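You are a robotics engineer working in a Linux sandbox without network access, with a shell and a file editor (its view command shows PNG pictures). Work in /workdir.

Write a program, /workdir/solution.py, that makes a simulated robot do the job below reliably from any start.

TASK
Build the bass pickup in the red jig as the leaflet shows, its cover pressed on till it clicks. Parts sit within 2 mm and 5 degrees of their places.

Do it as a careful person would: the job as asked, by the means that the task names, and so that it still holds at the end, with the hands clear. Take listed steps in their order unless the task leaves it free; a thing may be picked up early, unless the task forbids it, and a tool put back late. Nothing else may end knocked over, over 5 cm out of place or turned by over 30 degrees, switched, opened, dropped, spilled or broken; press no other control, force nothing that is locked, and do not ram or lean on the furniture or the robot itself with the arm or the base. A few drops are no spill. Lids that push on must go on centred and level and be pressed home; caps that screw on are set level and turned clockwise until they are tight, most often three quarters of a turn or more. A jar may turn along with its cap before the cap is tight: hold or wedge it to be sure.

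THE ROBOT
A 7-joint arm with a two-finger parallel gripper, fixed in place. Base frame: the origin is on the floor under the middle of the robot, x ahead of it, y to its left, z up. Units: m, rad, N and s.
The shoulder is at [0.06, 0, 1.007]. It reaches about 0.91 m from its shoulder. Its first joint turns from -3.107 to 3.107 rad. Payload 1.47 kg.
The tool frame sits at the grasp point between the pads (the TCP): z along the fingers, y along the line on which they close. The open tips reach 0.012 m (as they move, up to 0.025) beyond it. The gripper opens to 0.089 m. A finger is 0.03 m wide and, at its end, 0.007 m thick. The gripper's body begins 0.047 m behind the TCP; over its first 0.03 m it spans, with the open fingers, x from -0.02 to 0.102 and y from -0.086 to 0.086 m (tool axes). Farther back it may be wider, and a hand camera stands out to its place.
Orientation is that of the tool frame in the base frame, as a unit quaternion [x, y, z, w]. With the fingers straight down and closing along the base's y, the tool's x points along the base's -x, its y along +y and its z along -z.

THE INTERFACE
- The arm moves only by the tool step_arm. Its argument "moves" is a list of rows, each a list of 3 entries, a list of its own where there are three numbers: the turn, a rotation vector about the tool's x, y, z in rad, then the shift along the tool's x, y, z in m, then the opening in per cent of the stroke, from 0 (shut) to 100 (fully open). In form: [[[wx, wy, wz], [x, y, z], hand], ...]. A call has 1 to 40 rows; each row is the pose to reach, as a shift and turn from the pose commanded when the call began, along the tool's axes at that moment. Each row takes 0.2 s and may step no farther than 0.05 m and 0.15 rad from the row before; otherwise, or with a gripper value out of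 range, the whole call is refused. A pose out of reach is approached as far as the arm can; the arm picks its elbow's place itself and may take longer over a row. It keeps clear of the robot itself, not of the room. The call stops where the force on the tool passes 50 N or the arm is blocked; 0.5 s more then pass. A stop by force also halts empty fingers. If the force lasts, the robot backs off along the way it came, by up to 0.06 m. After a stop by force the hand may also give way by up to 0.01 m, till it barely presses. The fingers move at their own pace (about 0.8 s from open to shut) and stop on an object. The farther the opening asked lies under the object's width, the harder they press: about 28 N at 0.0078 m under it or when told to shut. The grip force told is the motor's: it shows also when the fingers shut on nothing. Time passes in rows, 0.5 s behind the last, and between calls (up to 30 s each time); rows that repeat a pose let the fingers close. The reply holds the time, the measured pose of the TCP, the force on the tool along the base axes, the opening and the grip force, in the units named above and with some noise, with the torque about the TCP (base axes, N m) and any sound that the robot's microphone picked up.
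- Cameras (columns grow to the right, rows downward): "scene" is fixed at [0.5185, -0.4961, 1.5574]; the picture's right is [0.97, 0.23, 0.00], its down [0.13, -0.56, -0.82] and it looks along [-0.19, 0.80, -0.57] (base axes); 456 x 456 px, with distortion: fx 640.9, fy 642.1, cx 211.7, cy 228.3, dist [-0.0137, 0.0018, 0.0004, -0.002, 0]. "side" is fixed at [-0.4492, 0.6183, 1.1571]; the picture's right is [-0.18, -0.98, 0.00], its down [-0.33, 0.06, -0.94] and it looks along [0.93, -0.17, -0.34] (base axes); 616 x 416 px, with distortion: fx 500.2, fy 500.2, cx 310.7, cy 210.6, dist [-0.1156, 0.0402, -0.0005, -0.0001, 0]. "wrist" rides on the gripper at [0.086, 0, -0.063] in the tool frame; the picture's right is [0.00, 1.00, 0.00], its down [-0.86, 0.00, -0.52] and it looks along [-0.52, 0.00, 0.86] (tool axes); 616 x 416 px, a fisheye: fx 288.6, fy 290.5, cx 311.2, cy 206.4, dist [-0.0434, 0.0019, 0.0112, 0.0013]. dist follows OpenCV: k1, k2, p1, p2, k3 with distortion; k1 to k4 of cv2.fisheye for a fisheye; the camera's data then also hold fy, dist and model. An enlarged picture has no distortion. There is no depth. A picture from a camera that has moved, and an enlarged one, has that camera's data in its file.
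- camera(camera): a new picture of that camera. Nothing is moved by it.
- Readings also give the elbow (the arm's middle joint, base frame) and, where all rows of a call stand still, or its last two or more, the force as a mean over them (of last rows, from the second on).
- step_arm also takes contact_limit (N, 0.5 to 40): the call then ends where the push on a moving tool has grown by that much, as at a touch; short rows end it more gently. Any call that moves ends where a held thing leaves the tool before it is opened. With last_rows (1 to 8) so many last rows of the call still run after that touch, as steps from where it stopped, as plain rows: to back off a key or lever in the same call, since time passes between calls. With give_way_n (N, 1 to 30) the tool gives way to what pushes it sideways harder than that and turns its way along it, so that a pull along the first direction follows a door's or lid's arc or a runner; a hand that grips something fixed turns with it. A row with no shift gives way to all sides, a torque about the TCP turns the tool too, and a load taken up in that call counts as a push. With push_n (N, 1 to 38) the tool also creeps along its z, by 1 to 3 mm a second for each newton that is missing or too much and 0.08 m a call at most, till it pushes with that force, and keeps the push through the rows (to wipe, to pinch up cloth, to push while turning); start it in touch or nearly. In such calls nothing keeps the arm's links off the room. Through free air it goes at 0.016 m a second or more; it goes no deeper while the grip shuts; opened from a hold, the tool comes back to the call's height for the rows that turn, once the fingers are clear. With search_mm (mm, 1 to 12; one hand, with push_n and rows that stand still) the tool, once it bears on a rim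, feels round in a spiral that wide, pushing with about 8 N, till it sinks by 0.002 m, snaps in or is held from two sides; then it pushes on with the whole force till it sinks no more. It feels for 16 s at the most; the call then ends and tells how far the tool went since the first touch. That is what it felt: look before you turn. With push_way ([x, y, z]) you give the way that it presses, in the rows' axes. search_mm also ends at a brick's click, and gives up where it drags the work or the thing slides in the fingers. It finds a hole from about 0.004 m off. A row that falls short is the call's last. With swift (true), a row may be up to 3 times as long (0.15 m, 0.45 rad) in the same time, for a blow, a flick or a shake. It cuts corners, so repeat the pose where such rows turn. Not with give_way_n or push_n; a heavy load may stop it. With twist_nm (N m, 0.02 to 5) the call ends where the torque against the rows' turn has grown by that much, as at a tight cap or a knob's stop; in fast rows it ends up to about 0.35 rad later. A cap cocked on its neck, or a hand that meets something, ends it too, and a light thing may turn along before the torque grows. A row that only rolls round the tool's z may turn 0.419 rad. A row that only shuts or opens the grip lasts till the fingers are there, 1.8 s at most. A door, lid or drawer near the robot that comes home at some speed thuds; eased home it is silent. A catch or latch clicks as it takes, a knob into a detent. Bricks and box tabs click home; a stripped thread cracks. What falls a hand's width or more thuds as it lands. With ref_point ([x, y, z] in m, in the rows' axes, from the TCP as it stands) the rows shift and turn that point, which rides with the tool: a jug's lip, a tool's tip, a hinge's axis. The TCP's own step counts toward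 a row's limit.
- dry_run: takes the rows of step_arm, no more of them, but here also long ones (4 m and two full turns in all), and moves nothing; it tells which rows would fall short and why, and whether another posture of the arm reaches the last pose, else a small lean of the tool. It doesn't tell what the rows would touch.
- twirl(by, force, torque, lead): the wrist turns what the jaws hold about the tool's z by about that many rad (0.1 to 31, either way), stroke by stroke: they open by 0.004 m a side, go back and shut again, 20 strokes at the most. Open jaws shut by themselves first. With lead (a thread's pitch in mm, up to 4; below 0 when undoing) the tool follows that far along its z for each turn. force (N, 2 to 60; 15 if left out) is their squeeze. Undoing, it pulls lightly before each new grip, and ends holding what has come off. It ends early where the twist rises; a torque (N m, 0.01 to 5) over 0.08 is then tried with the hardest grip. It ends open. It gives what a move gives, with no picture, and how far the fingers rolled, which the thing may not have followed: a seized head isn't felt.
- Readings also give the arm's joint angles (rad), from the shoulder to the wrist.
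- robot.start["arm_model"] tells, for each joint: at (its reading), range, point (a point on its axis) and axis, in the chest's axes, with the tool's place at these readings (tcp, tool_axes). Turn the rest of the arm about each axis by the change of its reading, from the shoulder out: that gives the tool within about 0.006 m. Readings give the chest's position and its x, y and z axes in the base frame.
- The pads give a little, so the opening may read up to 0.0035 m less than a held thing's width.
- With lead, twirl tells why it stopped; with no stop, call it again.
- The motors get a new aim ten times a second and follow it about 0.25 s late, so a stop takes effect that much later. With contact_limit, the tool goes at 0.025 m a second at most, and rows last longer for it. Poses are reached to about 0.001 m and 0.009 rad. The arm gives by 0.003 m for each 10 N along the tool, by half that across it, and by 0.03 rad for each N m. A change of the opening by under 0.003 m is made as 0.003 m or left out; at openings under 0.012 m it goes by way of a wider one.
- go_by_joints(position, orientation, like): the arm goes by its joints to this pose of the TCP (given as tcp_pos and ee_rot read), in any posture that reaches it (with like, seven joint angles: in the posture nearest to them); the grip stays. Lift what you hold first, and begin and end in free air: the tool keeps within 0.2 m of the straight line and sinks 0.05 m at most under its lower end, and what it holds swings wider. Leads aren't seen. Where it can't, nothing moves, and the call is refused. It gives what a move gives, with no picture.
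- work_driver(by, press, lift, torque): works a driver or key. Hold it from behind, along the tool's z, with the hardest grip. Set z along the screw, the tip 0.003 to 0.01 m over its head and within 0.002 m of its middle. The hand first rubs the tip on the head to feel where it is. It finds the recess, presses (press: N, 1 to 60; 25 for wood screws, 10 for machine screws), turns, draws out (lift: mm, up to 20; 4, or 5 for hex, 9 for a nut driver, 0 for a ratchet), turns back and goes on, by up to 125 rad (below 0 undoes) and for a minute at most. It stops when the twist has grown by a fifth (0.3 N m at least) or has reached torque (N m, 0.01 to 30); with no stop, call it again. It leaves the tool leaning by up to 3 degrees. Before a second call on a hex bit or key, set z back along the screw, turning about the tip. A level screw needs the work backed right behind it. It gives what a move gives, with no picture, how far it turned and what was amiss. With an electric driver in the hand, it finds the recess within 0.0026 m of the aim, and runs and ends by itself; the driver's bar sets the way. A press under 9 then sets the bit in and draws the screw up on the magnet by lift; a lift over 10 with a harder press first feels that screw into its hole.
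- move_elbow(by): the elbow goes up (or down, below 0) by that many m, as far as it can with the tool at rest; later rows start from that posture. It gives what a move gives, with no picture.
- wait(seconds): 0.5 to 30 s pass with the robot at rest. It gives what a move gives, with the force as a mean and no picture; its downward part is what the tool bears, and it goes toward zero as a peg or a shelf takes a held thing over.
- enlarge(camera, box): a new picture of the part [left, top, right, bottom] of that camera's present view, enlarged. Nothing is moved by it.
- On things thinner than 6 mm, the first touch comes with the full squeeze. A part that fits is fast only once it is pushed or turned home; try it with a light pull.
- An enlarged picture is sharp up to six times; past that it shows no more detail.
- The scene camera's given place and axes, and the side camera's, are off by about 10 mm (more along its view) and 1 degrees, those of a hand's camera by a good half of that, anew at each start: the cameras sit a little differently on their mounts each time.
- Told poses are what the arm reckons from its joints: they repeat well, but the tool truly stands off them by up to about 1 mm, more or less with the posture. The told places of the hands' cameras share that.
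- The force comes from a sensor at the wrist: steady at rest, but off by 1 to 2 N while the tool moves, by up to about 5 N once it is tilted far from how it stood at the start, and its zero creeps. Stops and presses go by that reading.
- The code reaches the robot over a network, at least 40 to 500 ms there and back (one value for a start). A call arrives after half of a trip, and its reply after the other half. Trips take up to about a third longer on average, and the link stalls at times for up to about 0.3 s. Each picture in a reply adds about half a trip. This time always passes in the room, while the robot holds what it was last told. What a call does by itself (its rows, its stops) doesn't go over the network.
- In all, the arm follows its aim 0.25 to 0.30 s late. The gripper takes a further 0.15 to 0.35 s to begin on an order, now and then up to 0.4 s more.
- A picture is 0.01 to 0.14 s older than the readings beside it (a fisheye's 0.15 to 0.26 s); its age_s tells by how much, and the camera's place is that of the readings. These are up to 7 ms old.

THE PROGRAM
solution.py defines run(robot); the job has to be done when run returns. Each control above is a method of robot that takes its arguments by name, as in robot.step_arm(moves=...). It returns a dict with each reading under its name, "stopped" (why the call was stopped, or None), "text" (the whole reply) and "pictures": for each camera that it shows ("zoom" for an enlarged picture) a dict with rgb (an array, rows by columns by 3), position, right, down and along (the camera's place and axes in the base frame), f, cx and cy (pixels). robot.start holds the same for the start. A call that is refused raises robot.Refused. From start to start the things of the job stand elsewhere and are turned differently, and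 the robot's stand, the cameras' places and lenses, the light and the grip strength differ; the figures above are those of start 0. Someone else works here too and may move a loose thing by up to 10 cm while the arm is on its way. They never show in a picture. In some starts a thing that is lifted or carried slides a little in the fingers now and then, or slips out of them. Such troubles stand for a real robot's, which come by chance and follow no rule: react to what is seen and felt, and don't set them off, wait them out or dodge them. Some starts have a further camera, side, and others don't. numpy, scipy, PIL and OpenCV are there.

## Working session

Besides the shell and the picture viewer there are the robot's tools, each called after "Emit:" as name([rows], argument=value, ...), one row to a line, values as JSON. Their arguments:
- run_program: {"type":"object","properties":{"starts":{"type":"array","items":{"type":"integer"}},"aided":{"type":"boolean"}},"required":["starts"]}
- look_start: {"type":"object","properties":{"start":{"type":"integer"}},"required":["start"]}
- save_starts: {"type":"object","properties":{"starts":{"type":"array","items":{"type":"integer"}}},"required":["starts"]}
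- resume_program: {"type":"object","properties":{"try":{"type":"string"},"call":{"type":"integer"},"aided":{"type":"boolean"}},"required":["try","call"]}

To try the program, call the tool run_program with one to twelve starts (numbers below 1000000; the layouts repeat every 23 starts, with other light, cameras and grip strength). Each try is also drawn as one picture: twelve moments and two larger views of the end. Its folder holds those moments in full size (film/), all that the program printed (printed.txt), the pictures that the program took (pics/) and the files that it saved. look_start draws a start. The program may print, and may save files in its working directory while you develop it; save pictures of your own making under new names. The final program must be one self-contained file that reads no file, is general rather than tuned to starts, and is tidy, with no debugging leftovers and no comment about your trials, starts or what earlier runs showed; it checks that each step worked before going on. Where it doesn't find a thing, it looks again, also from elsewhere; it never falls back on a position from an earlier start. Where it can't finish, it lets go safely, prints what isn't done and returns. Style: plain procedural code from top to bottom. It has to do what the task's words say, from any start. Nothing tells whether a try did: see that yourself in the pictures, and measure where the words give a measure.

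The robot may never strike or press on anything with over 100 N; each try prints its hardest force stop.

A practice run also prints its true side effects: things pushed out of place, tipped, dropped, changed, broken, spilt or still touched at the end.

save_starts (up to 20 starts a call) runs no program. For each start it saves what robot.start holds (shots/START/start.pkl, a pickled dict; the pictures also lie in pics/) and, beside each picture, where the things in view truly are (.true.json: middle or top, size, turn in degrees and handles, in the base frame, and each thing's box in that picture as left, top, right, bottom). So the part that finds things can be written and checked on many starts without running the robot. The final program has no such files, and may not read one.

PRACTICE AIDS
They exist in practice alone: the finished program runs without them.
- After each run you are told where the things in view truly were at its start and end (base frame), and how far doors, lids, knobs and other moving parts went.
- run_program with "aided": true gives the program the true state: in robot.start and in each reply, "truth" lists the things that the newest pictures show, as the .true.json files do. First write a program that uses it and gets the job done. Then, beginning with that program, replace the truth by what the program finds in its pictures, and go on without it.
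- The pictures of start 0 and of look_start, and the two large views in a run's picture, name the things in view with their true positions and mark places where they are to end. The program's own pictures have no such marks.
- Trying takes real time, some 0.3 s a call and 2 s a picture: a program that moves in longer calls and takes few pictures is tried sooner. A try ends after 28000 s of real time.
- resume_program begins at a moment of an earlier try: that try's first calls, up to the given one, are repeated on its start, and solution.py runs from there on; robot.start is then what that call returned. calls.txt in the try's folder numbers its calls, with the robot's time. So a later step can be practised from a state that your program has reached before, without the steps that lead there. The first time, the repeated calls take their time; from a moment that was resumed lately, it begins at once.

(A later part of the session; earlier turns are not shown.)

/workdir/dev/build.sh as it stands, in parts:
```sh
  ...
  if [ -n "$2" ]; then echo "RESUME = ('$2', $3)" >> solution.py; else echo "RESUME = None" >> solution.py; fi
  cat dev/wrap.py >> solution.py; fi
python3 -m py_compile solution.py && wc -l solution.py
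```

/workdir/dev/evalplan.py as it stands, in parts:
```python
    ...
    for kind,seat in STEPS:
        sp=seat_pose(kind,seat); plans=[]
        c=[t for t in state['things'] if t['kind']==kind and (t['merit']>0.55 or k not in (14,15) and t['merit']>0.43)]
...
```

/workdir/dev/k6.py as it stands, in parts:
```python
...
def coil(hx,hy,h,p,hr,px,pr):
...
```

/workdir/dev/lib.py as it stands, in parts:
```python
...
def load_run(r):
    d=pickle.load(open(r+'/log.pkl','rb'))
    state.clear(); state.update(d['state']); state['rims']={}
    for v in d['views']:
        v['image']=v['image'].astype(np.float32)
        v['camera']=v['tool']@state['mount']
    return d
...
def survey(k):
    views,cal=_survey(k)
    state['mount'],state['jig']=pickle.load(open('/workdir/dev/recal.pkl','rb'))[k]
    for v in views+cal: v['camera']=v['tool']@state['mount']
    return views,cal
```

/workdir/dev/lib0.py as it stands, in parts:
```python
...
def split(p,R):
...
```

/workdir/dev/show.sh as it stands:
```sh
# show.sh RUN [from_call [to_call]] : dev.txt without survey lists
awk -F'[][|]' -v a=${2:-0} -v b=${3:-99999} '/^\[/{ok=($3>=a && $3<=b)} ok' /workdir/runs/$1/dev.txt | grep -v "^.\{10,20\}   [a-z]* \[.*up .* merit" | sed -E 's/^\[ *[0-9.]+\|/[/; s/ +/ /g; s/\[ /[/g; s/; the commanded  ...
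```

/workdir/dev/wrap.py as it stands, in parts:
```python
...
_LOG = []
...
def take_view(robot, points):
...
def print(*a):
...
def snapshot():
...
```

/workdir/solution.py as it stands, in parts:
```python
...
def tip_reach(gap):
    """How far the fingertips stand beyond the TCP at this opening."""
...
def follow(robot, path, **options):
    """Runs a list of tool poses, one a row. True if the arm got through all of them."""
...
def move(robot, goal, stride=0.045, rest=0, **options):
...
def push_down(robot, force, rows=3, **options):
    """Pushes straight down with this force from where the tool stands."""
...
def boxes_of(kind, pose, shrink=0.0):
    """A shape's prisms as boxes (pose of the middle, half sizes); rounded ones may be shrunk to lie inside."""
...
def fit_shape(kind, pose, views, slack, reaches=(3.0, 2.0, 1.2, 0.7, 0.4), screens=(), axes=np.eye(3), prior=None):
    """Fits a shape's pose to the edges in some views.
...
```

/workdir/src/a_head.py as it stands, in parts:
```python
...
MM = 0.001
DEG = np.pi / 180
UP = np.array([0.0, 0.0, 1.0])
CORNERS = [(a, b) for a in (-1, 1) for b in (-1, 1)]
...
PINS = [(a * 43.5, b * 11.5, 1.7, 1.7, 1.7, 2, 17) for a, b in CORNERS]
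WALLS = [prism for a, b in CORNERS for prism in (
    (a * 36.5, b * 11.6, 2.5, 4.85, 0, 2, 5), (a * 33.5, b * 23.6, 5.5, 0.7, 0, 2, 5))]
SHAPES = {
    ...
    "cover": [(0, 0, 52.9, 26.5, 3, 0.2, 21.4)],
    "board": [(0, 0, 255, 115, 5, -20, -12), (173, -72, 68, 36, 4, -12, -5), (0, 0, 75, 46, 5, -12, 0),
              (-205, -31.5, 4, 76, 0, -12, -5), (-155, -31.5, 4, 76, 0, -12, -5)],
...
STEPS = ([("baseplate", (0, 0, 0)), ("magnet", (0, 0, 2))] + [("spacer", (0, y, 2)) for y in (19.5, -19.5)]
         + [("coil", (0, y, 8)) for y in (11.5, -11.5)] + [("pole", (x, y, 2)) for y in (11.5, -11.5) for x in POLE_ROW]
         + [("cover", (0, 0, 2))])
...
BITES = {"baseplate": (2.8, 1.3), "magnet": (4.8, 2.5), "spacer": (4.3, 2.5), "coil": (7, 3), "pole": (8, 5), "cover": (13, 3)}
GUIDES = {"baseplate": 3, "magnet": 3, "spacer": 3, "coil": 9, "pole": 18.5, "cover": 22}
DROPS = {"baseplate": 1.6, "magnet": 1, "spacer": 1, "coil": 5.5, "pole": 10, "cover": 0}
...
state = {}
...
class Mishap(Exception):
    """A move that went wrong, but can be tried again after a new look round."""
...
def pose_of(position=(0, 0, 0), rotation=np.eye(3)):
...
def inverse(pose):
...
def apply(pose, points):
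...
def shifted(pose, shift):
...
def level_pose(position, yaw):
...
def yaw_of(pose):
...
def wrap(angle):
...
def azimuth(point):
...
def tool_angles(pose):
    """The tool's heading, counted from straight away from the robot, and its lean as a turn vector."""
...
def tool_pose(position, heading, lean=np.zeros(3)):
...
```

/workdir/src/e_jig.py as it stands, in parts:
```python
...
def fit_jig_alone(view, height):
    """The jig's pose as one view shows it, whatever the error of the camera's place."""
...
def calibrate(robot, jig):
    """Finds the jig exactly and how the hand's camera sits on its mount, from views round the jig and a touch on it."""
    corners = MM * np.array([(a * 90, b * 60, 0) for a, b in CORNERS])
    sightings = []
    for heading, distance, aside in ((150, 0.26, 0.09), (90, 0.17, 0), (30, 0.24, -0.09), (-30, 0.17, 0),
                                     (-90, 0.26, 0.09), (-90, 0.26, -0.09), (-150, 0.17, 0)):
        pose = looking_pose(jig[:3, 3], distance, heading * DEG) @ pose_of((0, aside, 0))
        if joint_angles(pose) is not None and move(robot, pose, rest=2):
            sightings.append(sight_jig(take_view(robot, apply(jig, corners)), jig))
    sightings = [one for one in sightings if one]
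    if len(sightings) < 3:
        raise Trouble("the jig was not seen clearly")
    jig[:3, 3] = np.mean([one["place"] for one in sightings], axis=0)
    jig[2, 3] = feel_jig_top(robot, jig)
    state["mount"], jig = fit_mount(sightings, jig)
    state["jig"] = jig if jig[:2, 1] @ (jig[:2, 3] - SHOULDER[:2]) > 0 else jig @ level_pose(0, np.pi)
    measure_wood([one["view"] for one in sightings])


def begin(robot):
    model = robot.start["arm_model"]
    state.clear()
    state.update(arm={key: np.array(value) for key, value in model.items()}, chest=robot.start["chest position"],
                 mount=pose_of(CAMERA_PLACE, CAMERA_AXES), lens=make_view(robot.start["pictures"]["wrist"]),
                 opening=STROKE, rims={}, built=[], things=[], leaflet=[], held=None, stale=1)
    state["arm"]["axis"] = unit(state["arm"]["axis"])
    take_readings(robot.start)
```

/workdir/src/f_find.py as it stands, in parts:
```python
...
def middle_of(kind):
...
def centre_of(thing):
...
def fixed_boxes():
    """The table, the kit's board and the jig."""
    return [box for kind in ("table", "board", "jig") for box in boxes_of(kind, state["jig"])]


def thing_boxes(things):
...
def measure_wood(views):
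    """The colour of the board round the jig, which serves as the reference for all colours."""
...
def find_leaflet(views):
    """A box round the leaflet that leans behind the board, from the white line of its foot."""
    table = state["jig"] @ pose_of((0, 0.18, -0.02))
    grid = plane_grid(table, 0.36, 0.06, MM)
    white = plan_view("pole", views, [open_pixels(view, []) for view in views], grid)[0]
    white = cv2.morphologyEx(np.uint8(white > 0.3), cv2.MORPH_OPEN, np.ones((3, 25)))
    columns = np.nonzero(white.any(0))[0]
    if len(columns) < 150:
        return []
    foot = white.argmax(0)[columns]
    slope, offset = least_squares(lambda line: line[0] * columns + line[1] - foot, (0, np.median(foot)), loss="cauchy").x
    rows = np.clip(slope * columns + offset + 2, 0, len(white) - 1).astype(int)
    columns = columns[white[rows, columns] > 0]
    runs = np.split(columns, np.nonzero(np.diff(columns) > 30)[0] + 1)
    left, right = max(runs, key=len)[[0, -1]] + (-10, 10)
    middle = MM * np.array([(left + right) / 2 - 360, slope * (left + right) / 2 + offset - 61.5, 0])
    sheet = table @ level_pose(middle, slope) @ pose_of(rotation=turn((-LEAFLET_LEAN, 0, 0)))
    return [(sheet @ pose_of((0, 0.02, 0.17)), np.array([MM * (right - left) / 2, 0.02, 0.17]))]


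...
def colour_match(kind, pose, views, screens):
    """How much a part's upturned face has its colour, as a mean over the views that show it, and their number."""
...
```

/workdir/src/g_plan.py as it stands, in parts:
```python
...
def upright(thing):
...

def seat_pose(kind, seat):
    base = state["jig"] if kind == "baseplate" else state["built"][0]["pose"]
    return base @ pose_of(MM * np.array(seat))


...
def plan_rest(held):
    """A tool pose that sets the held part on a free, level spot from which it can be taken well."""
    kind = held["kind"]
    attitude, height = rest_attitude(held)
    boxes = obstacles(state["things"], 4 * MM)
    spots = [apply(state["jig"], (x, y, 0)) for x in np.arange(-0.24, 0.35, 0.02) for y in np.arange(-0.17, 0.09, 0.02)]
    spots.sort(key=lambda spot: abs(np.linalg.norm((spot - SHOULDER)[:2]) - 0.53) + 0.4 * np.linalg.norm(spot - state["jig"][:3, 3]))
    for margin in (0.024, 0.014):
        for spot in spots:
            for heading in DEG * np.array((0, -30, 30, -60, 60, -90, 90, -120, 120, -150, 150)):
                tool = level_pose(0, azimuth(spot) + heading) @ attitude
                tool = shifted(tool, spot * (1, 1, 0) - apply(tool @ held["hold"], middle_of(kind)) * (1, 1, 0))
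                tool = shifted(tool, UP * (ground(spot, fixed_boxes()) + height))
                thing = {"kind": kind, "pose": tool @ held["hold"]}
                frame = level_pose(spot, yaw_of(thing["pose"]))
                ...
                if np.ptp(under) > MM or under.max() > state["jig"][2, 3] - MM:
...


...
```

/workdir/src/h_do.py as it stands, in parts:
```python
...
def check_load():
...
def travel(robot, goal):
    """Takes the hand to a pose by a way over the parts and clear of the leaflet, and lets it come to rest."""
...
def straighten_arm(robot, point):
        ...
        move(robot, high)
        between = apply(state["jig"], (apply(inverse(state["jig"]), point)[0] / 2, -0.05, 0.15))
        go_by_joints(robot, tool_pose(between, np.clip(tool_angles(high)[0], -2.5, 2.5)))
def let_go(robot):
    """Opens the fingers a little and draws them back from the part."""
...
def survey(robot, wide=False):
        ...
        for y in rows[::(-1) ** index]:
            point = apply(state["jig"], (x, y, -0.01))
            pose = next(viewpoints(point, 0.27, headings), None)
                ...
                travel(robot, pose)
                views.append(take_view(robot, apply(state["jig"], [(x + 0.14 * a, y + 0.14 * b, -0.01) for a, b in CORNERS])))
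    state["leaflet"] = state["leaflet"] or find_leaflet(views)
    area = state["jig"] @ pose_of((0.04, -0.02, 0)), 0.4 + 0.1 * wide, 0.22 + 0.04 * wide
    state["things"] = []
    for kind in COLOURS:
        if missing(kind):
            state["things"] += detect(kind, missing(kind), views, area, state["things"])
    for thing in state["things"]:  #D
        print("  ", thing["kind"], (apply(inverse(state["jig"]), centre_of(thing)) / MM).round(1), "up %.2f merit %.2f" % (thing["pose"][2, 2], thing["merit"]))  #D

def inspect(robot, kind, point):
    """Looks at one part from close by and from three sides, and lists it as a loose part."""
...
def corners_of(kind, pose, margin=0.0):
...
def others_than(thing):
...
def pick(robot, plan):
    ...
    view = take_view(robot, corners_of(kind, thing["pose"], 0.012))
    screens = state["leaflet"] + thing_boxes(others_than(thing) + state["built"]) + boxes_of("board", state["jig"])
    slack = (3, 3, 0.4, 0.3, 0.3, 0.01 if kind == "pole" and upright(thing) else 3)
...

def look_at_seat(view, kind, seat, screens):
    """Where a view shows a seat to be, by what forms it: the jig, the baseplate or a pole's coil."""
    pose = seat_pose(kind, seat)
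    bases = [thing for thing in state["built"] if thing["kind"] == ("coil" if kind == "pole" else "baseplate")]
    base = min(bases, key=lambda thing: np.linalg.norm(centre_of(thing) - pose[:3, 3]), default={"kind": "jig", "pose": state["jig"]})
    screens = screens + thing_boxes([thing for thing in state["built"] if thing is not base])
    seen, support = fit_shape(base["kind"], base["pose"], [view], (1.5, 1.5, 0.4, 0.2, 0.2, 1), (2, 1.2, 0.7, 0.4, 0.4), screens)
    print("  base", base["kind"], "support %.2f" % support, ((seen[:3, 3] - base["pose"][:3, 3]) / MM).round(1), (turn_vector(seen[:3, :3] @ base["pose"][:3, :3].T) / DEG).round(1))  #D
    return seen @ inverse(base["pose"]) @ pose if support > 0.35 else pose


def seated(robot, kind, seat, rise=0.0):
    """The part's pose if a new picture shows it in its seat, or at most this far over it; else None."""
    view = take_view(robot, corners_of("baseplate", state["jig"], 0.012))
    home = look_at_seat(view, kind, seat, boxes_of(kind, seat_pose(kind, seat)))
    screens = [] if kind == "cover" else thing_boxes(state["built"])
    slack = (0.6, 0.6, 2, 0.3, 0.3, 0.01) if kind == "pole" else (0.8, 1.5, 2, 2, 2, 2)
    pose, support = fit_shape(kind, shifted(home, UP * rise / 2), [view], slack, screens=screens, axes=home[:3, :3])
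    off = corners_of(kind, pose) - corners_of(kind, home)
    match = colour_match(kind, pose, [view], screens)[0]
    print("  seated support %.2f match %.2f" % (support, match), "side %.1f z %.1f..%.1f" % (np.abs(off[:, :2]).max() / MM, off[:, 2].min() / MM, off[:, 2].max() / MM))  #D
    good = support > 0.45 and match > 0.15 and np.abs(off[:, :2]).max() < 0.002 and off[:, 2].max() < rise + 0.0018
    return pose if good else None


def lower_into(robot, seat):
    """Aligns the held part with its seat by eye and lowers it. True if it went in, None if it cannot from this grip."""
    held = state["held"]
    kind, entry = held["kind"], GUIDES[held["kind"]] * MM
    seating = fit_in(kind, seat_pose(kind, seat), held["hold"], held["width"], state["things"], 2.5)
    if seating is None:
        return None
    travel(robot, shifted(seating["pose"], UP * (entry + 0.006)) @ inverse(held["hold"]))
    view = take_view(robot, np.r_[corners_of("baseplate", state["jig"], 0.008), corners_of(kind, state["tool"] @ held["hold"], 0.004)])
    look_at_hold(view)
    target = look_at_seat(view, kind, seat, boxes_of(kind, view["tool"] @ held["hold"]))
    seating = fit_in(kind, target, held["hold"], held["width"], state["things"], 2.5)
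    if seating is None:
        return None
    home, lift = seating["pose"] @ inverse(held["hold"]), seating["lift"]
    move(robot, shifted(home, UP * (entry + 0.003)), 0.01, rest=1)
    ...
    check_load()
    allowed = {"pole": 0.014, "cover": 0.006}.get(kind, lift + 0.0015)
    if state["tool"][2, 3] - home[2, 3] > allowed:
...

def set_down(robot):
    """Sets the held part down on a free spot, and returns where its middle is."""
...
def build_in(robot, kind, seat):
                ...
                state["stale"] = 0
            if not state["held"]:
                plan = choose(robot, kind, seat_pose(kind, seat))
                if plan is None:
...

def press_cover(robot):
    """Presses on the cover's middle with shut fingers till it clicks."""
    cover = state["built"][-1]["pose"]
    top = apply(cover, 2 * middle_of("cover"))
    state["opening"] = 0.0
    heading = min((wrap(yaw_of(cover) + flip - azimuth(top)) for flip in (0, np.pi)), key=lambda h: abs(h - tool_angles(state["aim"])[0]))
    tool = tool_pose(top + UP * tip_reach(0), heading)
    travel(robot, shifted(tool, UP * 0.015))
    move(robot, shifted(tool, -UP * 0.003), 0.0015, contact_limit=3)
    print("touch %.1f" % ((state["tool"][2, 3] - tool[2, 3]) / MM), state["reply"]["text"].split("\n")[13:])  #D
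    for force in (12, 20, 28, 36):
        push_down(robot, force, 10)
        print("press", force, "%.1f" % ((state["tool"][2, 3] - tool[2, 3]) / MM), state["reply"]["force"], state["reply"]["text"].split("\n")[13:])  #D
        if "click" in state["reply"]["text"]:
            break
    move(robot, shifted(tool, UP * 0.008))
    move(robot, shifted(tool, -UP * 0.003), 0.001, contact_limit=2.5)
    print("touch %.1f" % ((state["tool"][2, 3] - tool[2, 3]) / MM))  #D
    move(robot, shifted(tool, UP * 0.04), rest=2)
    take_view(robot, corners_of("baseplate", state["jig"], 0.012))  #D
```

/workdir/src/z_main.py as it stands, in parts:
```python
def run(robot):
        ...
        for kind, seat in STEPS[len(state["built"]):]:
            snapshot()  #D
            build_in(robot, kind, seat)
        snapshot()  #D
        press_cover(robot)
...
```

```bash
cd /workdir
grep -h "Trying again" runs/014_start{17,19,6}/dev.txt | cut -d']' -f2 | sort | uniq -c; bash dev/show.sh 014_start19 | grep "^.\{4,12\} \(down\|search\|Trying\|travel\|touch\|press\|pick\)" | cut -c1-60 | sed 's/ \[[^]]*\] True/ T/; s/ \[[^]]*\] False/ F/' | awk '{$1=""; printf "%s;", substr($0,1,30)}' | sed 's/; pick/\n pick/g'
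python3 - <<'E'
import re
p='src/a_head.py'
s=open(p).read()
s=s.replace('''WALLS = [prism for a, b in CORNERS for prism in (
    (a * 36.5, b * 11.6, 2.5, 4.85, 0, 2, 5), (a * 33.5, b * 23.6, 5.5, 0.7, 0, 2, 5))]''','''WALLS = [(a * 37.55, 0, 1.25, 23.8, 0, 2, 5) for a in (-1, 1)] + [prism for a, b in CORNERS for prism in (
    (a * 35.05, b * 11.45, 1.25, 4.75, 0, 2, 5), (a * 32.15, b * 23.25, 4.15, 0.55, 0, 2, 5))]''')
s=s.replace("(173, -72, 68, 36, 4, -12, -5), (0, 0, 75, 46, 5, -12, 0),","(173, -72, 68, 36, 4, -12, -5),")
s=s.replace('"coil": 9, "pole": 18.5','"coil": 12.5, "pole": 18.5')
open(p,'w').write(s)

p='src/f_find.py'
s=open(p).read()
s=s.replace('''    return [box for kind in ("table", "board", "jig") for box in boxes_of(kind, state["jig"])]''','''    slab = state["jig"] @ pose_of(-6 * MM * UP), MM * np.array([75, 46, 6])
    return boxes_of("table", state["kit"]) + boxes_of("board", state["kit"]) + [slab] + boxes_of("jig", state["jig"])[1:]''')
s=s.replace('table = state["jig"] @ pose_of((0, 0.18','table = state["kit"] @ pose_of((0, 0.18')
open(p,'w').write(s)

p='src/e_jig.py'
s=open(p).read()
s=s.replace('''    measure_wood([one''','''    state["kit"] = state["jig"]
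    measure_wood([one''')
s=s.replace('''def begin(robot):''','''def track_jig(views, screens):
    """Follows the jig, which slides on the board when it is pushed, and all that is in it. Returns its pose as seen."""
    jig, screens = state["jig"], screens + thing_boxes(state["built"])
    seen, support = fit_shape("jig", jig, views, (3, 3, 0.4, 0.2, 0.2, 2), screens=screens)
    for x, y, yaw in [(0, 0, 0)] + [(5 * a, 5 * b, 2 * c) for a, b in CORNERS for c in (-1, 1)]:
        if support < 0.7:
            start = jig @ level_pose(MM * np.array([x, y, 0]), yaw * DEG)
            fit = fit_shape("jig", start, views, (6, 6, 0.4, 0.2, 0.2, 4), (5, 4, 3, 2, 1.2, 0.7, 0.4), screens)
            seen, support = max((seen, support), fit, key=lambda fit: fit[1])
    print("  jig support %.2f" % support, (apply(inverse(jig), seen[:3, 3]) / MM).round(1), "%.1f" % (wrap(yaw_of(seen) - yaw_of(jig)) / DEG))  #D
    if support < 0.5:
        return None
    place_jig(level_pose(np.r_[seen[:2, 3], jig[2, 3]], yaw_of(seen)))
    return seen


def place_jig(jig):
    change = jig @ inverse(state["jig"])
    state.update(jig=jig, built=[dict(thing, pose=change @ thing["pose"]) for thing in state["built"]])


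def begin(robot):''')
open(p,'w').write(s)

p='src/g_plan.py'
s=open(p).read()
s=s.replace('spots = [apply(state["jig"], (x, y, 0))','spots = [apply(state["kit"], (x, y, 0))')
s=s.replace('''    base = state["jig"] if kind == "baseplate" else state["built"][0]["pose"]
    return base @ pose_of(MM * np.array(seat))''','''    return state["jig"] @ pose_of(MM * np.array(seat))''').replace("def seat_pose(kind, seat):","def seat_pose(seat):")
open(p,'w').write(s)

p='src/h_do.py'
s=open(p).read()
s=s.replace("seat_pose(kind, seat)","seat_pose(seat)")
s=s.replace('''point = apply(state["jig"], (x, y, -0.01))''','''point = apply(state["kit"], (x, y, -0.01))''').replace('''apply(state["jig"], [(x + 0.14''','''apply(state["kit"], [(x + 0.14''')
s=s.replace('''area = state["jig"] @ pose_of((0.04''','''area = state["kit"] @ pose_of((0.04''').replace('boxes_of("board", state["jig"])','fixed_boxes()[1:]')
s=s.replace('''apply(state["jig"], (apply(inverse(state["jig"]), point)[0] / 2''','''apply(state["kit"], (apply(inverse(state["kit"]), point)[0] / 2''')
s=s.replace('''    state["leaflet"] = state["leaflet"] or find_leaflet(views)
''','''    state["leaflet"] = state["leaflet"] or find_leaflet(views)
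    if track_jig(views, []) is None:
        jig, support = max((fit_jig_alone(view, state["jig"][2, 3]) for view in views), key=lambda fit: fit[1])
        if support < 0.4:
            raise Mishap("the jig was not seen")
        turned = wrap(2 * (yaw_of(jig) - yaw_of(state["jig"]))) / 2
        place_jig(level_pose(np.r_[jig[:2, 3], state["jig"][2, 3]], yaw_of(state["jig"]) + turned))
''')
i=s.index('def look_at_seat('); j=s.index('def lower_into(')
s=s[:i]+'''def look_at_seat(view, kind, seat, screens):
    """Where a view shows a seat to be: by the jig, and more exactly by the baseplate or a pole's coil."""
    jig = track_jig([view], screens)
    if jig is None:
        raise Mishap("the jig is no longer where it was")
    change, pose = jig @ inverse(state["jig"]), seat_pose(seat)
    bases = [thing for thing in state["built"] if thing["kind"] == ("coil" if kind == "pole" else "baseplate")]
    if bases:
        base = min(bases, key=lambda thing: np.linalg.norm(centre_of(thing) - pose[:3, 3]))
        screens = screens + thing_boxes([thing for thing in state["built"] if thing is not base]) + boxes_of("jig", jig)[1:]
        seen, support = fit_shape(base["kind"], change @ base["pose"], [view], (0.6, 0.6, 0.1, 0.1, 0.1, 0.6), (1.5, 1, 0.7, 0.4, 0.4), screens)
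        print("  base", base["kind"], "support %.2f" % support, (apply(inverse(change @ base["pose"]), seen[:3, 3]) / MM).round(1), "%.1f" % (wrap(yaw_of(seen) - yaw_of(base["pose"])) / DEG))  #D
        if support > 0.55:
            change = seen @ inverse(base["pose"])
    return change @ pose


def look_at_part(robot, kind, seat):
    """How far a new picture shows a part to be beside and over its seat, or None if it shows none there."""
    view = take_view(robot, corners_of("baseplate", state["jig"], 0.015))
    home = look_at_seat(view, kind, seat, boxes_of(kind, seat_pose(seat)))
    screens = boxes_of("jig", state["jig"])[1:] + thing_boxes(state["built"]) * (kind != "cover")
    slack = (0.5, 0.5, 3, 0.3, 0.3, 0.01) if kind == "pole" else (0.7, 1.5, 2, 2, 2, 2)
    fits = [fit_shape(kind, shifted(home, UP * height), [view], slack, screens=screens, axes=home[:3, :3]) for height in (0, 0.003)]
    pose, support = max(fits, key=lambda fit: fit[1])
    off = corners_of(kind, pose) - corners_of(kind, home)
    match = colour_match(kind, pose, [view], screens)[0]
    print("  seated support %.2f match %.2f" % (support, match), "side %.1f z %.1f..%.1f" % (np.abs(off[:, :2]).max() / MM, off[:, 2].min() / MM, off[:, 2].max() / MM))  #D
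    return (np.abs(off[:, :2]).max(), off[:, 2].max()) if support > 0.45 and match > 0.15 else None


def sits(kind, offset):
    return offset is not None and offset[0] < 0.002 and offset[1] < (0.006 if kind == "cover" else 0.0017)


def touch_top(robot, kind, seat, limit):
    """Sets the shut fingers on the middle of a part in its seat. Returns the tool pose for a part that is home."""
    home = seat_pose(seat)
    top = apply(home, 2 * middle_of(kind))
    headings = [wrap(yaw_of(home) + flip - azimuth(top)) for flip in (0, np.pi)]
    tool = tool_pose(top + UP * tip_reach(0), min(headings, key=lambda heading: abs(heading - tool_angles(state["aim"])[0])))
    state["opening"] = 0.0
    travel(robot, shifted(tool, UP * 0.016))
    if follow(robot, [shifted(tool, UP * height) for height in MM * np.r_[12, 9, 7, np.arange(5, -4, -1), -3]], contact_limit=limit):
        move(robot, shifted(tool, UP * 0.03))
        raise Mishap("the %s was not felt in its seat" % kind)
    return tool


def rub_in(robot, kind, seat):
    """Rubs a part that hangs on a rim round with light fingertips, so that it drops in."""
    tool = touch_top(robot, kind, seat, 1.5)
    start = state["aim"]
    print("  rub from %.1f" % ((start[2, 3] - tool[2, 3]) / MM))  #D
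    angles = np.arange(0, 4.5 * np.pi, 0.55)
    rows = [shifted(start, min(0.0004 * angle, 0.0018) * np.array([np.cos(angle), np.sin(angle), 0])) for angle in angles]
    follow(robot, rows + [start] * 2, push_n=2.5)
    print("  rub to %.1f" % ((state["tool"][2, 3] - tool[2, 3]) / MM), state["reply"]["force"])  #D
    move(robot, shifted(tool, UP * 0.01))
    state["opening"] = 0.04
    move(robot, shifted(tool, UP * 0.04), rest=3)


'''+s[j:]
i=s.index('    allowed = {"pole"'); j=s.index('def set_down(')
s=s[:i]+'''    touched = state["tool"][2, 3] - home[2, 3]
    allowed = {"pole": 0.014, "cover": 0.006, "coil": max(lift + 0.0015, 0.004)}.get(kind, min(lift + 0.0013, 0.0022))
    if touched > allowed and state["reply"]["stopped"]:
        push_down(robot, 3, search_mm=2.5)
        print("  search", ((state["tool"][:3, 3] - home[:3, 3]) / MM).round(1), state["reply"]["force"], "t %.1f" % (_LOG[-1][2]["t"] - _LOG[-2][2]["t"]), state["reply"]["text"].split("\\n")[-1][:40])  #D
        check_load()
    return bool(state["tool"][2, 3] - home[2, 3] < (allowed if entry > 0.004 else entry + 0.002))


def insert(robot, seat):
    """Puts the held part into its seat and checks that it sits there. If it will not go in, it stays in the hand."""
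    kind = state["held"]["kind"]
    for _ in range(3):
        result = lower_into(robot, seat)
        if result is not False:
            break
    if not result:
        return
    let_go(robot)
    offset = look_at_part(robot, kind, seat)
    for _ in range(2):
        if offset is not None and not sits(kind, offset) and offset[0] < 0.003 and offset[1] < 0.007:
            rub_in(robot, kind, seat)
            offset = look_at_part(robot, kind, seat)
    if sits(kind, offset):
        state["built"].append({"kind": kind, "pose": seat_pose(seat)})
    else:
        inspect(robot, kind, apply(seat_pose(seat), middle_of(kind)))


def adopt(kind, seat):
    """Counts a part that is found lying in its seat as built in."""
    home = seat_pose(seat)
    for thing in state["things"]:
        if thing["kind"] == kind and upright(thing):
            off = centre_of(thing) - apply(home, middle_of(kind))
            askew = abs(thing["pose"][:3, 0] @ home[:3, 1]) * (kind != "pole")
            rise = corners_of(kind, thing["pose"])[:, 2].max() - corners_of(kind, home)[:, 2].max()
            if askew < 0.03 and sits(kind, (np.linalg.norm(off[:2]), rise)):
                state["things"] = others_than(thing)
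                state["built"].append({"kind": kind, "pose": home})
                return True
    return False


'''+s[j:]
s=s.replace('''            if not state["held"]:
                plan = choose''','''            if not state["held"] and not adopt(kind, seat):
                plan = choose''')
i=s.index('def press_cover(')
s=s[:i]+'''def press_cover(robot):
    """Presses on the cover's middle with shut fingers till it clicks."""
    kind, seat = STEPS[-1]
    tool = touch_top(robot, kind, seat, 2.5)
    print("touch %.1f" % ((state["tool"][2, 3] - tool[2, 3]) / MM))  #D
    for force in (20, 28, 36):
        push_down(robot, force, 12)
        print("press", force, "%.1f" % ((state["tool"][2, 3] - tool[2, 3]) / MM), state["reply"]["force"], state["reply"]["text"].split("\\n")[13:])  #D
        if "snap" in state["reply"]["text"]:
            break
    move(robot, shifted(tool, UP * 0.008))
    move(robot, shifted(tool, -UP * 0.003), 0.001, contact_limit=2.5)
    print("touch %.1f" % ((state["tool"][2, 3] - tool[2, 3]) / MM))  #D
    move(robot, shifted(tool, UP * 0.04), rest=2)
    look_at_part(robot, kind, seat)


'''
open(p,'w').write(s)
p='src/z_main.py'
s=open(p).read()
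s=s.replace('''            snapshot()  #D
            build_in''','''            snapshot()  #D
            if len(state["built"]) >= LAST: return  #D
            build_in''')
open(p,'w').write(s)
E
sed -i 's|  cat dev/wrap.py >> solution.py; fi|  echo "LAST = ${LAST:-99}" >> solution.py; cat dev/wrap.py >> solution.py; [ -n "$EXTRA" ] \&\& cat $EXTRA >> solution.py; fi|' dev/build.sh
sed -i "s/    state.clear(); state.update(d\['state'\]); state\['rims'\]={}/    state.clear(); state.update(d['state']); state['rims']={}; state.setdefault('kit',state.get('jig'))/; s/    for v in views+cal: v\['camera'\]/    state['kit']=state['jig']\n&/" dev/lib.py; sed -i 's/seat_pose(kind,seat)/seat_pose(seat)/' dev/evalplan.py
LAST=6 bash dev/build.sh dev
```

```text
      1  Trying again: the baseplate is no longer where it was seen
      1  Trying again: the baseplate is not in the fingers
      1  Trying again: the coil is not in the fingers
      8  Trying again: the fingers met something on their way to the spacer
      1  Trying again: the spacer is not in the fingers
 pick baseplate [26.4 0. 0. 0.; travel stopped 6: the held th; Trying again: the baseplate i
 pick baseplate [53.6 0. 0. 0.; Trying again: the baseplate i
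 pick baseplate [26.4 0. 0. 0.; down [0.1 0.1 2.6] T; search [0.2 0.2 -1.2] [-0.9, 
 pick magnet [12.3 0. 0. 0. 4.; down [0.4 0. 3.8] T; search [-0.3 1.1 0.7] [-0.7, 
 pick magnet [12.3 0. 0. 0. 4.; down [-0.3 0.1 3.2] T; search [-0.7 -1. 0.7] [-0.2, 
 pick magnet [12.3 0. 0. 0. 4.; down [-0. -0.1 3.6] T; search [-0.9 0.5 1.3] [-0.6, 
 pick magnet [12.3 0. 0. 0. 4.; down [0.3 0.3 3.9] T; search [1.5 1.8 1. ] [-1.0, 0
 pick spacer [5.6 0. 0. 0. 4.3; down [-0.1 0. 3.2] T; search [-1.5 -1.2 0.4] [-0.6,
 pick spacer [5.6 0. 0. 0. 4.3; down [-0.1 -0.6 3. ] T; search [-0.6 1.5 -0.2] [-0.7,
 pick coil [22. -13. 0. 0. 7. ; down [0.2 0.3 0.7] T
 pick coil [22. 0. 0. 0. 4.6 5; down [-0.2 -0.4 8.3] T; search [0.6 -1.4 4.9] [-1.4, 
 pick pole [9.4 0. 0. 0. 8. 5.; down [0.2 0.4 7.7] F
 pick pole [9.4 0. 0. 0. 8. 5.; down [-0. 0. 8.8] F
 pick pole [9.4 0. 0. 0. 8. 5.; down [0.7 0. 18. ] T; search [-0.7 -0.9 6.6] [1.9, 
 pick pole [9.4 0. 0. 0. 8. 5.; down [0.3 -0. 10.3] F
 pick pole [9.4 0. 0. 0. 8. 5.; down [0.5 -0. 5.9] T
 pick pole [9.4 0. 0. 0. 8. 5.; down [0.1 0. 7.2] F
 pick pole [9.4 0. 0. 0. 8. 5.; down [-0. 0. 18.1] T; search [1.2 0.4 5.5] [-2.5, -
 pick pole [9.4 0. 0. 0. 8. 5.; down [-0.5 -0.4 10.7] F
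 pick cover [53. 0. 6. 0. 13. ; down [0.1 0.1 1.8] T; touch 1.6 []; press 12 1.1 [-4.7, -0.6, 11.; press 20 0.3 [-8.9, -2.1, 19.; press 28 0.2 [-13.6, -3.9, 29; press 36 -0.0 [-16.1, -6.0, 3; touch 0.5;1548 solution.py
```

Emit:
run_program(starts=[0,6,7,8])

```text
start 0: the program ran to its end; ended at 1107 s after 432 calls; force stops 0; side effects: none; picture: runs/015_start0/film.png
truly, at the start (base frame, m): brass baseplate middle [0.159, 0.668, 0.763], turned -45.0 degrees; bar magnet middle [0.19, 0.753, 0.754], turned 44.0 degrees; wooden spacer middle [0.324, 0.443, 0.743], turned -52.0 degrees; wound coil middle [0.511, 0.284, 0.746], turned -17.0 degrees; wooden spacer middle [0.359, 0.717, 0.751], turned -96.0 degrees; wound coil middle [0.528, 0.449, 0.754], turned -136.0 degrees; steel pole piece middle [0.356, 0.481, 0.759], turned -17.0 degrees; steel pole piece middle [0.425, 0.525, 0.759], turned -106.0 degrees; steel pole piece middle [0.453, 0.461, 0.759], turned 20.0 degrees; steel pole piece middle [0.559, 0.37, 0.751], turned 176.0 degrees; steel pole piece middle [0.472, 0.508, 0.759], turned 160.0 degrees; steel pole piece middle [0.55, 0.566, 0.751], turned -148.0 degrees; steel pole piece middle [0.441, 0.324, 0.751], turned -13.0 degrees; steel pole piece middle [0.367, 0.334, 0.751], turned -84.0 degrees; white pickup cover middle [0.277, 0.786, 0.759], turned -45.0 degrees
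truly, at the end (base frame, m): brass baseplate middle [0.343, 0.598, 0.768], turned -45.0 degrees; bar magnet middle [0.343, 0.598, 0.765], turned 135.0 degrees; wooden spacer middle [0.329, 0.583, 0.765], turned -45.0 degrees; wound coil middle [0.351, 0.606, 0.775], turned -45.0 degrees; wooden spacer middle [0.357, 0.612, 0.765], turned -45.0 degrees; wound coil middle [0.335, 0.589, 0.775], turned -45.0 degrees; steel pole piece middle [0.356, 0.481, 0.759], turned -17.0 degrees; steel pole piece middle [0.425, 0.526, 0.759], turned -106.0 degrees; steel pole piece middle [0.453, 0.461, 0.759], turned 20.0 degrees; steel pole piece middle [0.559, 0.37, 0.751], turned 176.0 degrees; steel pole piece middle [0.472, 0.508, 0.759], turned 160.0 degrees; steel pole piece middle [0.55, 0.566, 0.751], turned -148.0 degrees; steel pole piece middle [0.441, 0.324, 0.751], turned -13.0 degrees; steel pole piece middle [0.367, 0.334, 0.751], turned -84.0 degrees; white pickup cover middle [0.277, 0.786, 0.759], turned -45.0 degrees; red pickup jig middle [0.343, 0.598, 0.755], turned -45.0 degrees
[1106.7|432|v131] === snapshot call 432 built 6

start 6: the program ran to its end; ended at 240 s after 114 calls; force stops 0; side effects: none; picture: runs/015_start6/film.png
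truly, at the start (base frame, m): brass baseplate middle [0.385, 0.378, 0.757], turned 90.0 degrees; bar magnet middle [0.621, 0.246, 0.751], turned -57.0 degrees; wooden spacer middle [0.491, 0.36, 0.758], turned -90.0 degrees; wound coil middle [0.489, -0.182, 0.746], turned 117.0 degrees; wooden spacer middle [0.553, 0.384, 0.758], turned 97.0 degrees; wound coil middle [0.587, -0.098, 0.751], turned -39.0 degrees; steel pole piece middle [0.645, 0.033, 0.745], turned 90.0 degrees; steel pole piece middle [0.606, 0.035, 0.759], turned -165.0 degrees; steel pole piece middle [0.539, -0.086, 0.745], turned -176.0 degrees; steel pole piece middle [0.341, -0.022, 0.751], turned -41.0 degrees; steel pole piece middle [0.642, 0.134, 0.745], turned 86.0 degrees; steel pole piece middle [0.608, 0.084, 0.759], turned 164.0 degrees; steel pole piece middle [0.37, -0.057, 0.751], turned 21.0 degrees; steel pole piece middle [0.62, -0.006, 0.759], turned 27.0 degrees; white pickup cover middle [0.602, 0.36, 0.759], turned -90.0 degrees; short valve middle [0.617, -0.359, 0.786], turned -90.0 degrees
truly, at the end (base frame, m): brass baseplate middle [0.515, 0.181, 0.768], turned 90.0 degrees; bar magnet middle [0.515, 0.181, 0.765], turned -90.0 degrees; wooden spacer middle [0.534, 0.18, 0.765], turned -90.0 degrees; wound coil middle [0.526, 0.18, 0.775], turned 90.0 degrees; wooden spacer middle [0.495, 0.181, 0.765], turned 90.0 degrees; wound coil middle [0.503, 0.181, 0.775], turned -90.0 degrees; steel pole piece middle [0.645, 0.033, 0.745], turned 90.0 degrees; steel pole piece middle [0.606, 0.035, 0.759], turned -165.0 degrees; steel pole piece middle [0.539, -0.086, 0.745], turned -176.0 degrees; steel pole piece middle [0.341, -0.022, 0.751], turned -41.0 degrees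; steel pole piece middle [0.642, 0.134, 0.745], turned 86.0 degrees; steel pole piece middle [0.608, 0.084, 0.759], turned 164.0 degrees; steel pole piece middle [0.37, -0.057, 0.751], turned 21.0 degrees; steel pole piece middle [0.62, -0.006, 0.759], turned 27.0 degrees; white pickup cover middle [0.602, 0.36, 0.759], turned -90.0 degrees; red pickup jig middle [0.515, 0.18, 0.755], turned -90.0 degrees
[ 239.9|114|v39] === snapshot call 114 built 6

start 7: the program ran to its end; ended at 309 s after 151 calls; force stops 0; side effects: none; picture: runs/015_start7/film.png
truly, at the start (base frame, m): brass baseplate middle [0.389, 0.349, 0.759], turned -174.0 degrees; bar magnet middle [0.639, 0.222, 0.743], turned 90.0 degrees; wooden spacer middle [0.491, 0.31, 0.758], turned -90.0 degrees; wound coil middle [0.537, -0.045, 0.754], turned -90.0 degrees; wooden spacer middle [0.604, 0.34, 0.751], turned 178.0 degrees; wound coil middle [0.595, -0.045, 0.754], turned -90.0 degrees; steel pole piece middle [0.606, 0.063, 0.759], turned -149.0 degrees; steel pole piece middle [0.387, 0.05, 0.745], turned -91.0 degrees; steel pole piece middle [0.473, -0.194, 0.751], turned -2.0 degrees; steel pole piece middle [0.492, -0.106, 0.759], turned 74.0 degrees; steel pole piece middle [0.463, 0.008, 0.759], turned -90.0 degrees; steel pole piece middle [0.401, 0.018, 0.759], turned 44.0 degrees; steel pole piece middle [0.571, -0.154, 0.751], turned 91.0 degrees; steel pole piece middle [0.564, -0.183, 0.751], turned -35.0 degrees; white pickup cover middle [0.566, 0.393, 0.757], turned 175.0 degrees; red pickup jig middle [0.515, 0.13, 0.755], turned -90.0 degrees
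truly, at the end (base frame, m): brass baseplate middle [0.515, 0.13, 0.768], turned 90.0 degrees; bar magnet middle [0.515, 0.13, 0.765], turned 90.0 degrees; wooden spacer middle [0.535, 0.13, 0.765], turned -90.0 degrees; wound coil middle [0.527, 0.13, 0.775], turned -90.0 degrees; wooden spacer middle [0.495, 0.13, 0.765], turned 90.0 degrees; wound coil middle [0.503, 0.13, 0.775], turned -90.0 degrees; steel pole piece middle [0.606, 0.063, 0.759], turned -149.0 degrees; steel pole piece middle [0.387, 0.05, 0.745], turned -91.0 degrees; steel pole piece middle [0.473, -0.194, 0.751], turned -2.0 degrees; steel pole piece middle [0.492, -0.106, 0.759], turned 74.0 degrees; steel pole piece middle [0.463, 0.008, 0.759], turned -90.0 degrees; steel pole piece middle [0.401, 0.018, 0.759], turned 44.0 degrees; steel pole piece middle [0.571, -0.154, 0.751], turned 91.0 degrees; steel pole piece middle [0.564, -0.183, 0.751], turned -35.0 degrees; white pickup cover middle [0.566, 0.394, 0.757], turned 175.0 degrees; red pickup jig middle [0.515, 0.13, 0.755], turned -90.0 degrees
[ 308.9|151|v49] === snapshot call 151 built 6

start 8: the program ran to its end; ended at 234 s after 115 calls; force stops 0; side effects: none; picture: runs/015_start8/film.png
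truly, at the start (base frame, m): brass baseplate middle [0.097, 0.705, 0.756], turned -123.0 degrees; bar magnet middle [0.221, 0.73, 0.758], turned -45.0 degrees; wooden spacer middle [0.199, 0.708, 0.758], turned -45.0 degrees; wound coil middle [0.482, 0.489, 0.754], turned -45.0 degrees; wooden spacer middle [0.243, 0.752, 0.758], turned -45.0 degrees; wound coil middle [0.421, 0.279, 0.746], turned -125.0 degrees; steel pole piece middle [0.433, 0.491, 0.759], turned 92.0 degrees; steel pole piece middle [0.339, 0.491, 0.759], turned -46.0 degrees; steel pole piece middle [0.501, 0.407, 0.759], turned -179.0 degrees; steel pole piece middle [0.544, 0.325, 0.751], turned -83.0 degrees; steel pole piece middle [0.449, 0.562, 0.759], turned -137.0 degrees; steel pole piece middle [0.492, 0.591, 0.759], turned 46.0 degrees; steel pole piece middle [0.481, 0.273, 0.751], turned -59.0 degrees; steel pole piece middle [0.472, 0.352, 0.751], turned 177.0 degrees; white pickup cover middle [0.277, 0.786, 0.759], turned -45.0 degrees; red pickup jig middle [0.343, 0.598, 0.755], turned -45.0 degrees
truly, at the end (base frame, m): brass baseplate middle [0.343, 0.598, 0.768], turned 135.0 degrees; bar magnet middle [0.342, 0.598, 0.765], turned -45.0 degrees; wooden spacer middle [0.357, 0.612, 0.765], turned -45.0 degrees; wound coil middle [0.334, 0.59, 0.775], turned -45.0 degrees; wooden spacer middle [0.328, 0.584, 0.765], turned -45.0 degrees; wound coil middle [0.351, 0.606, 0.775], turned -45.0 degrees; steel pole piece middle [0.433, 0.491, 0.759], turned 92.0 degrees; steel pole piece middle [0.339, 0.491, 0.759], turned -46.0 degrees; steel pole piece middle [0.501, 0.407, 0.759], turned -179.0 degrees; steel pole piece middle [0.544, 0.325, 0.751], turned -83.0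 degrees; steel pole piece middle [0.449, 0.562, 0.759], turned -137.0 degrees; steel pole piece middle [0.492, 0.591, 0.759], turned 46.0 degrees; steel pole piece middle [0.481, 0.273, 0.751], turned -59.0 degrees; steel pole piece middle [0.472, 0.352, 0.751], turned 177.0 degrees; white pickup cover middle [0.277, 0.786, 0.759], turned -45.0 degrees; red pickup jig middle [0.343, 0.598, 0.755], turned -45.0 degrees
[ 233.6|115|v33] === snapshot call 115 built 6
```

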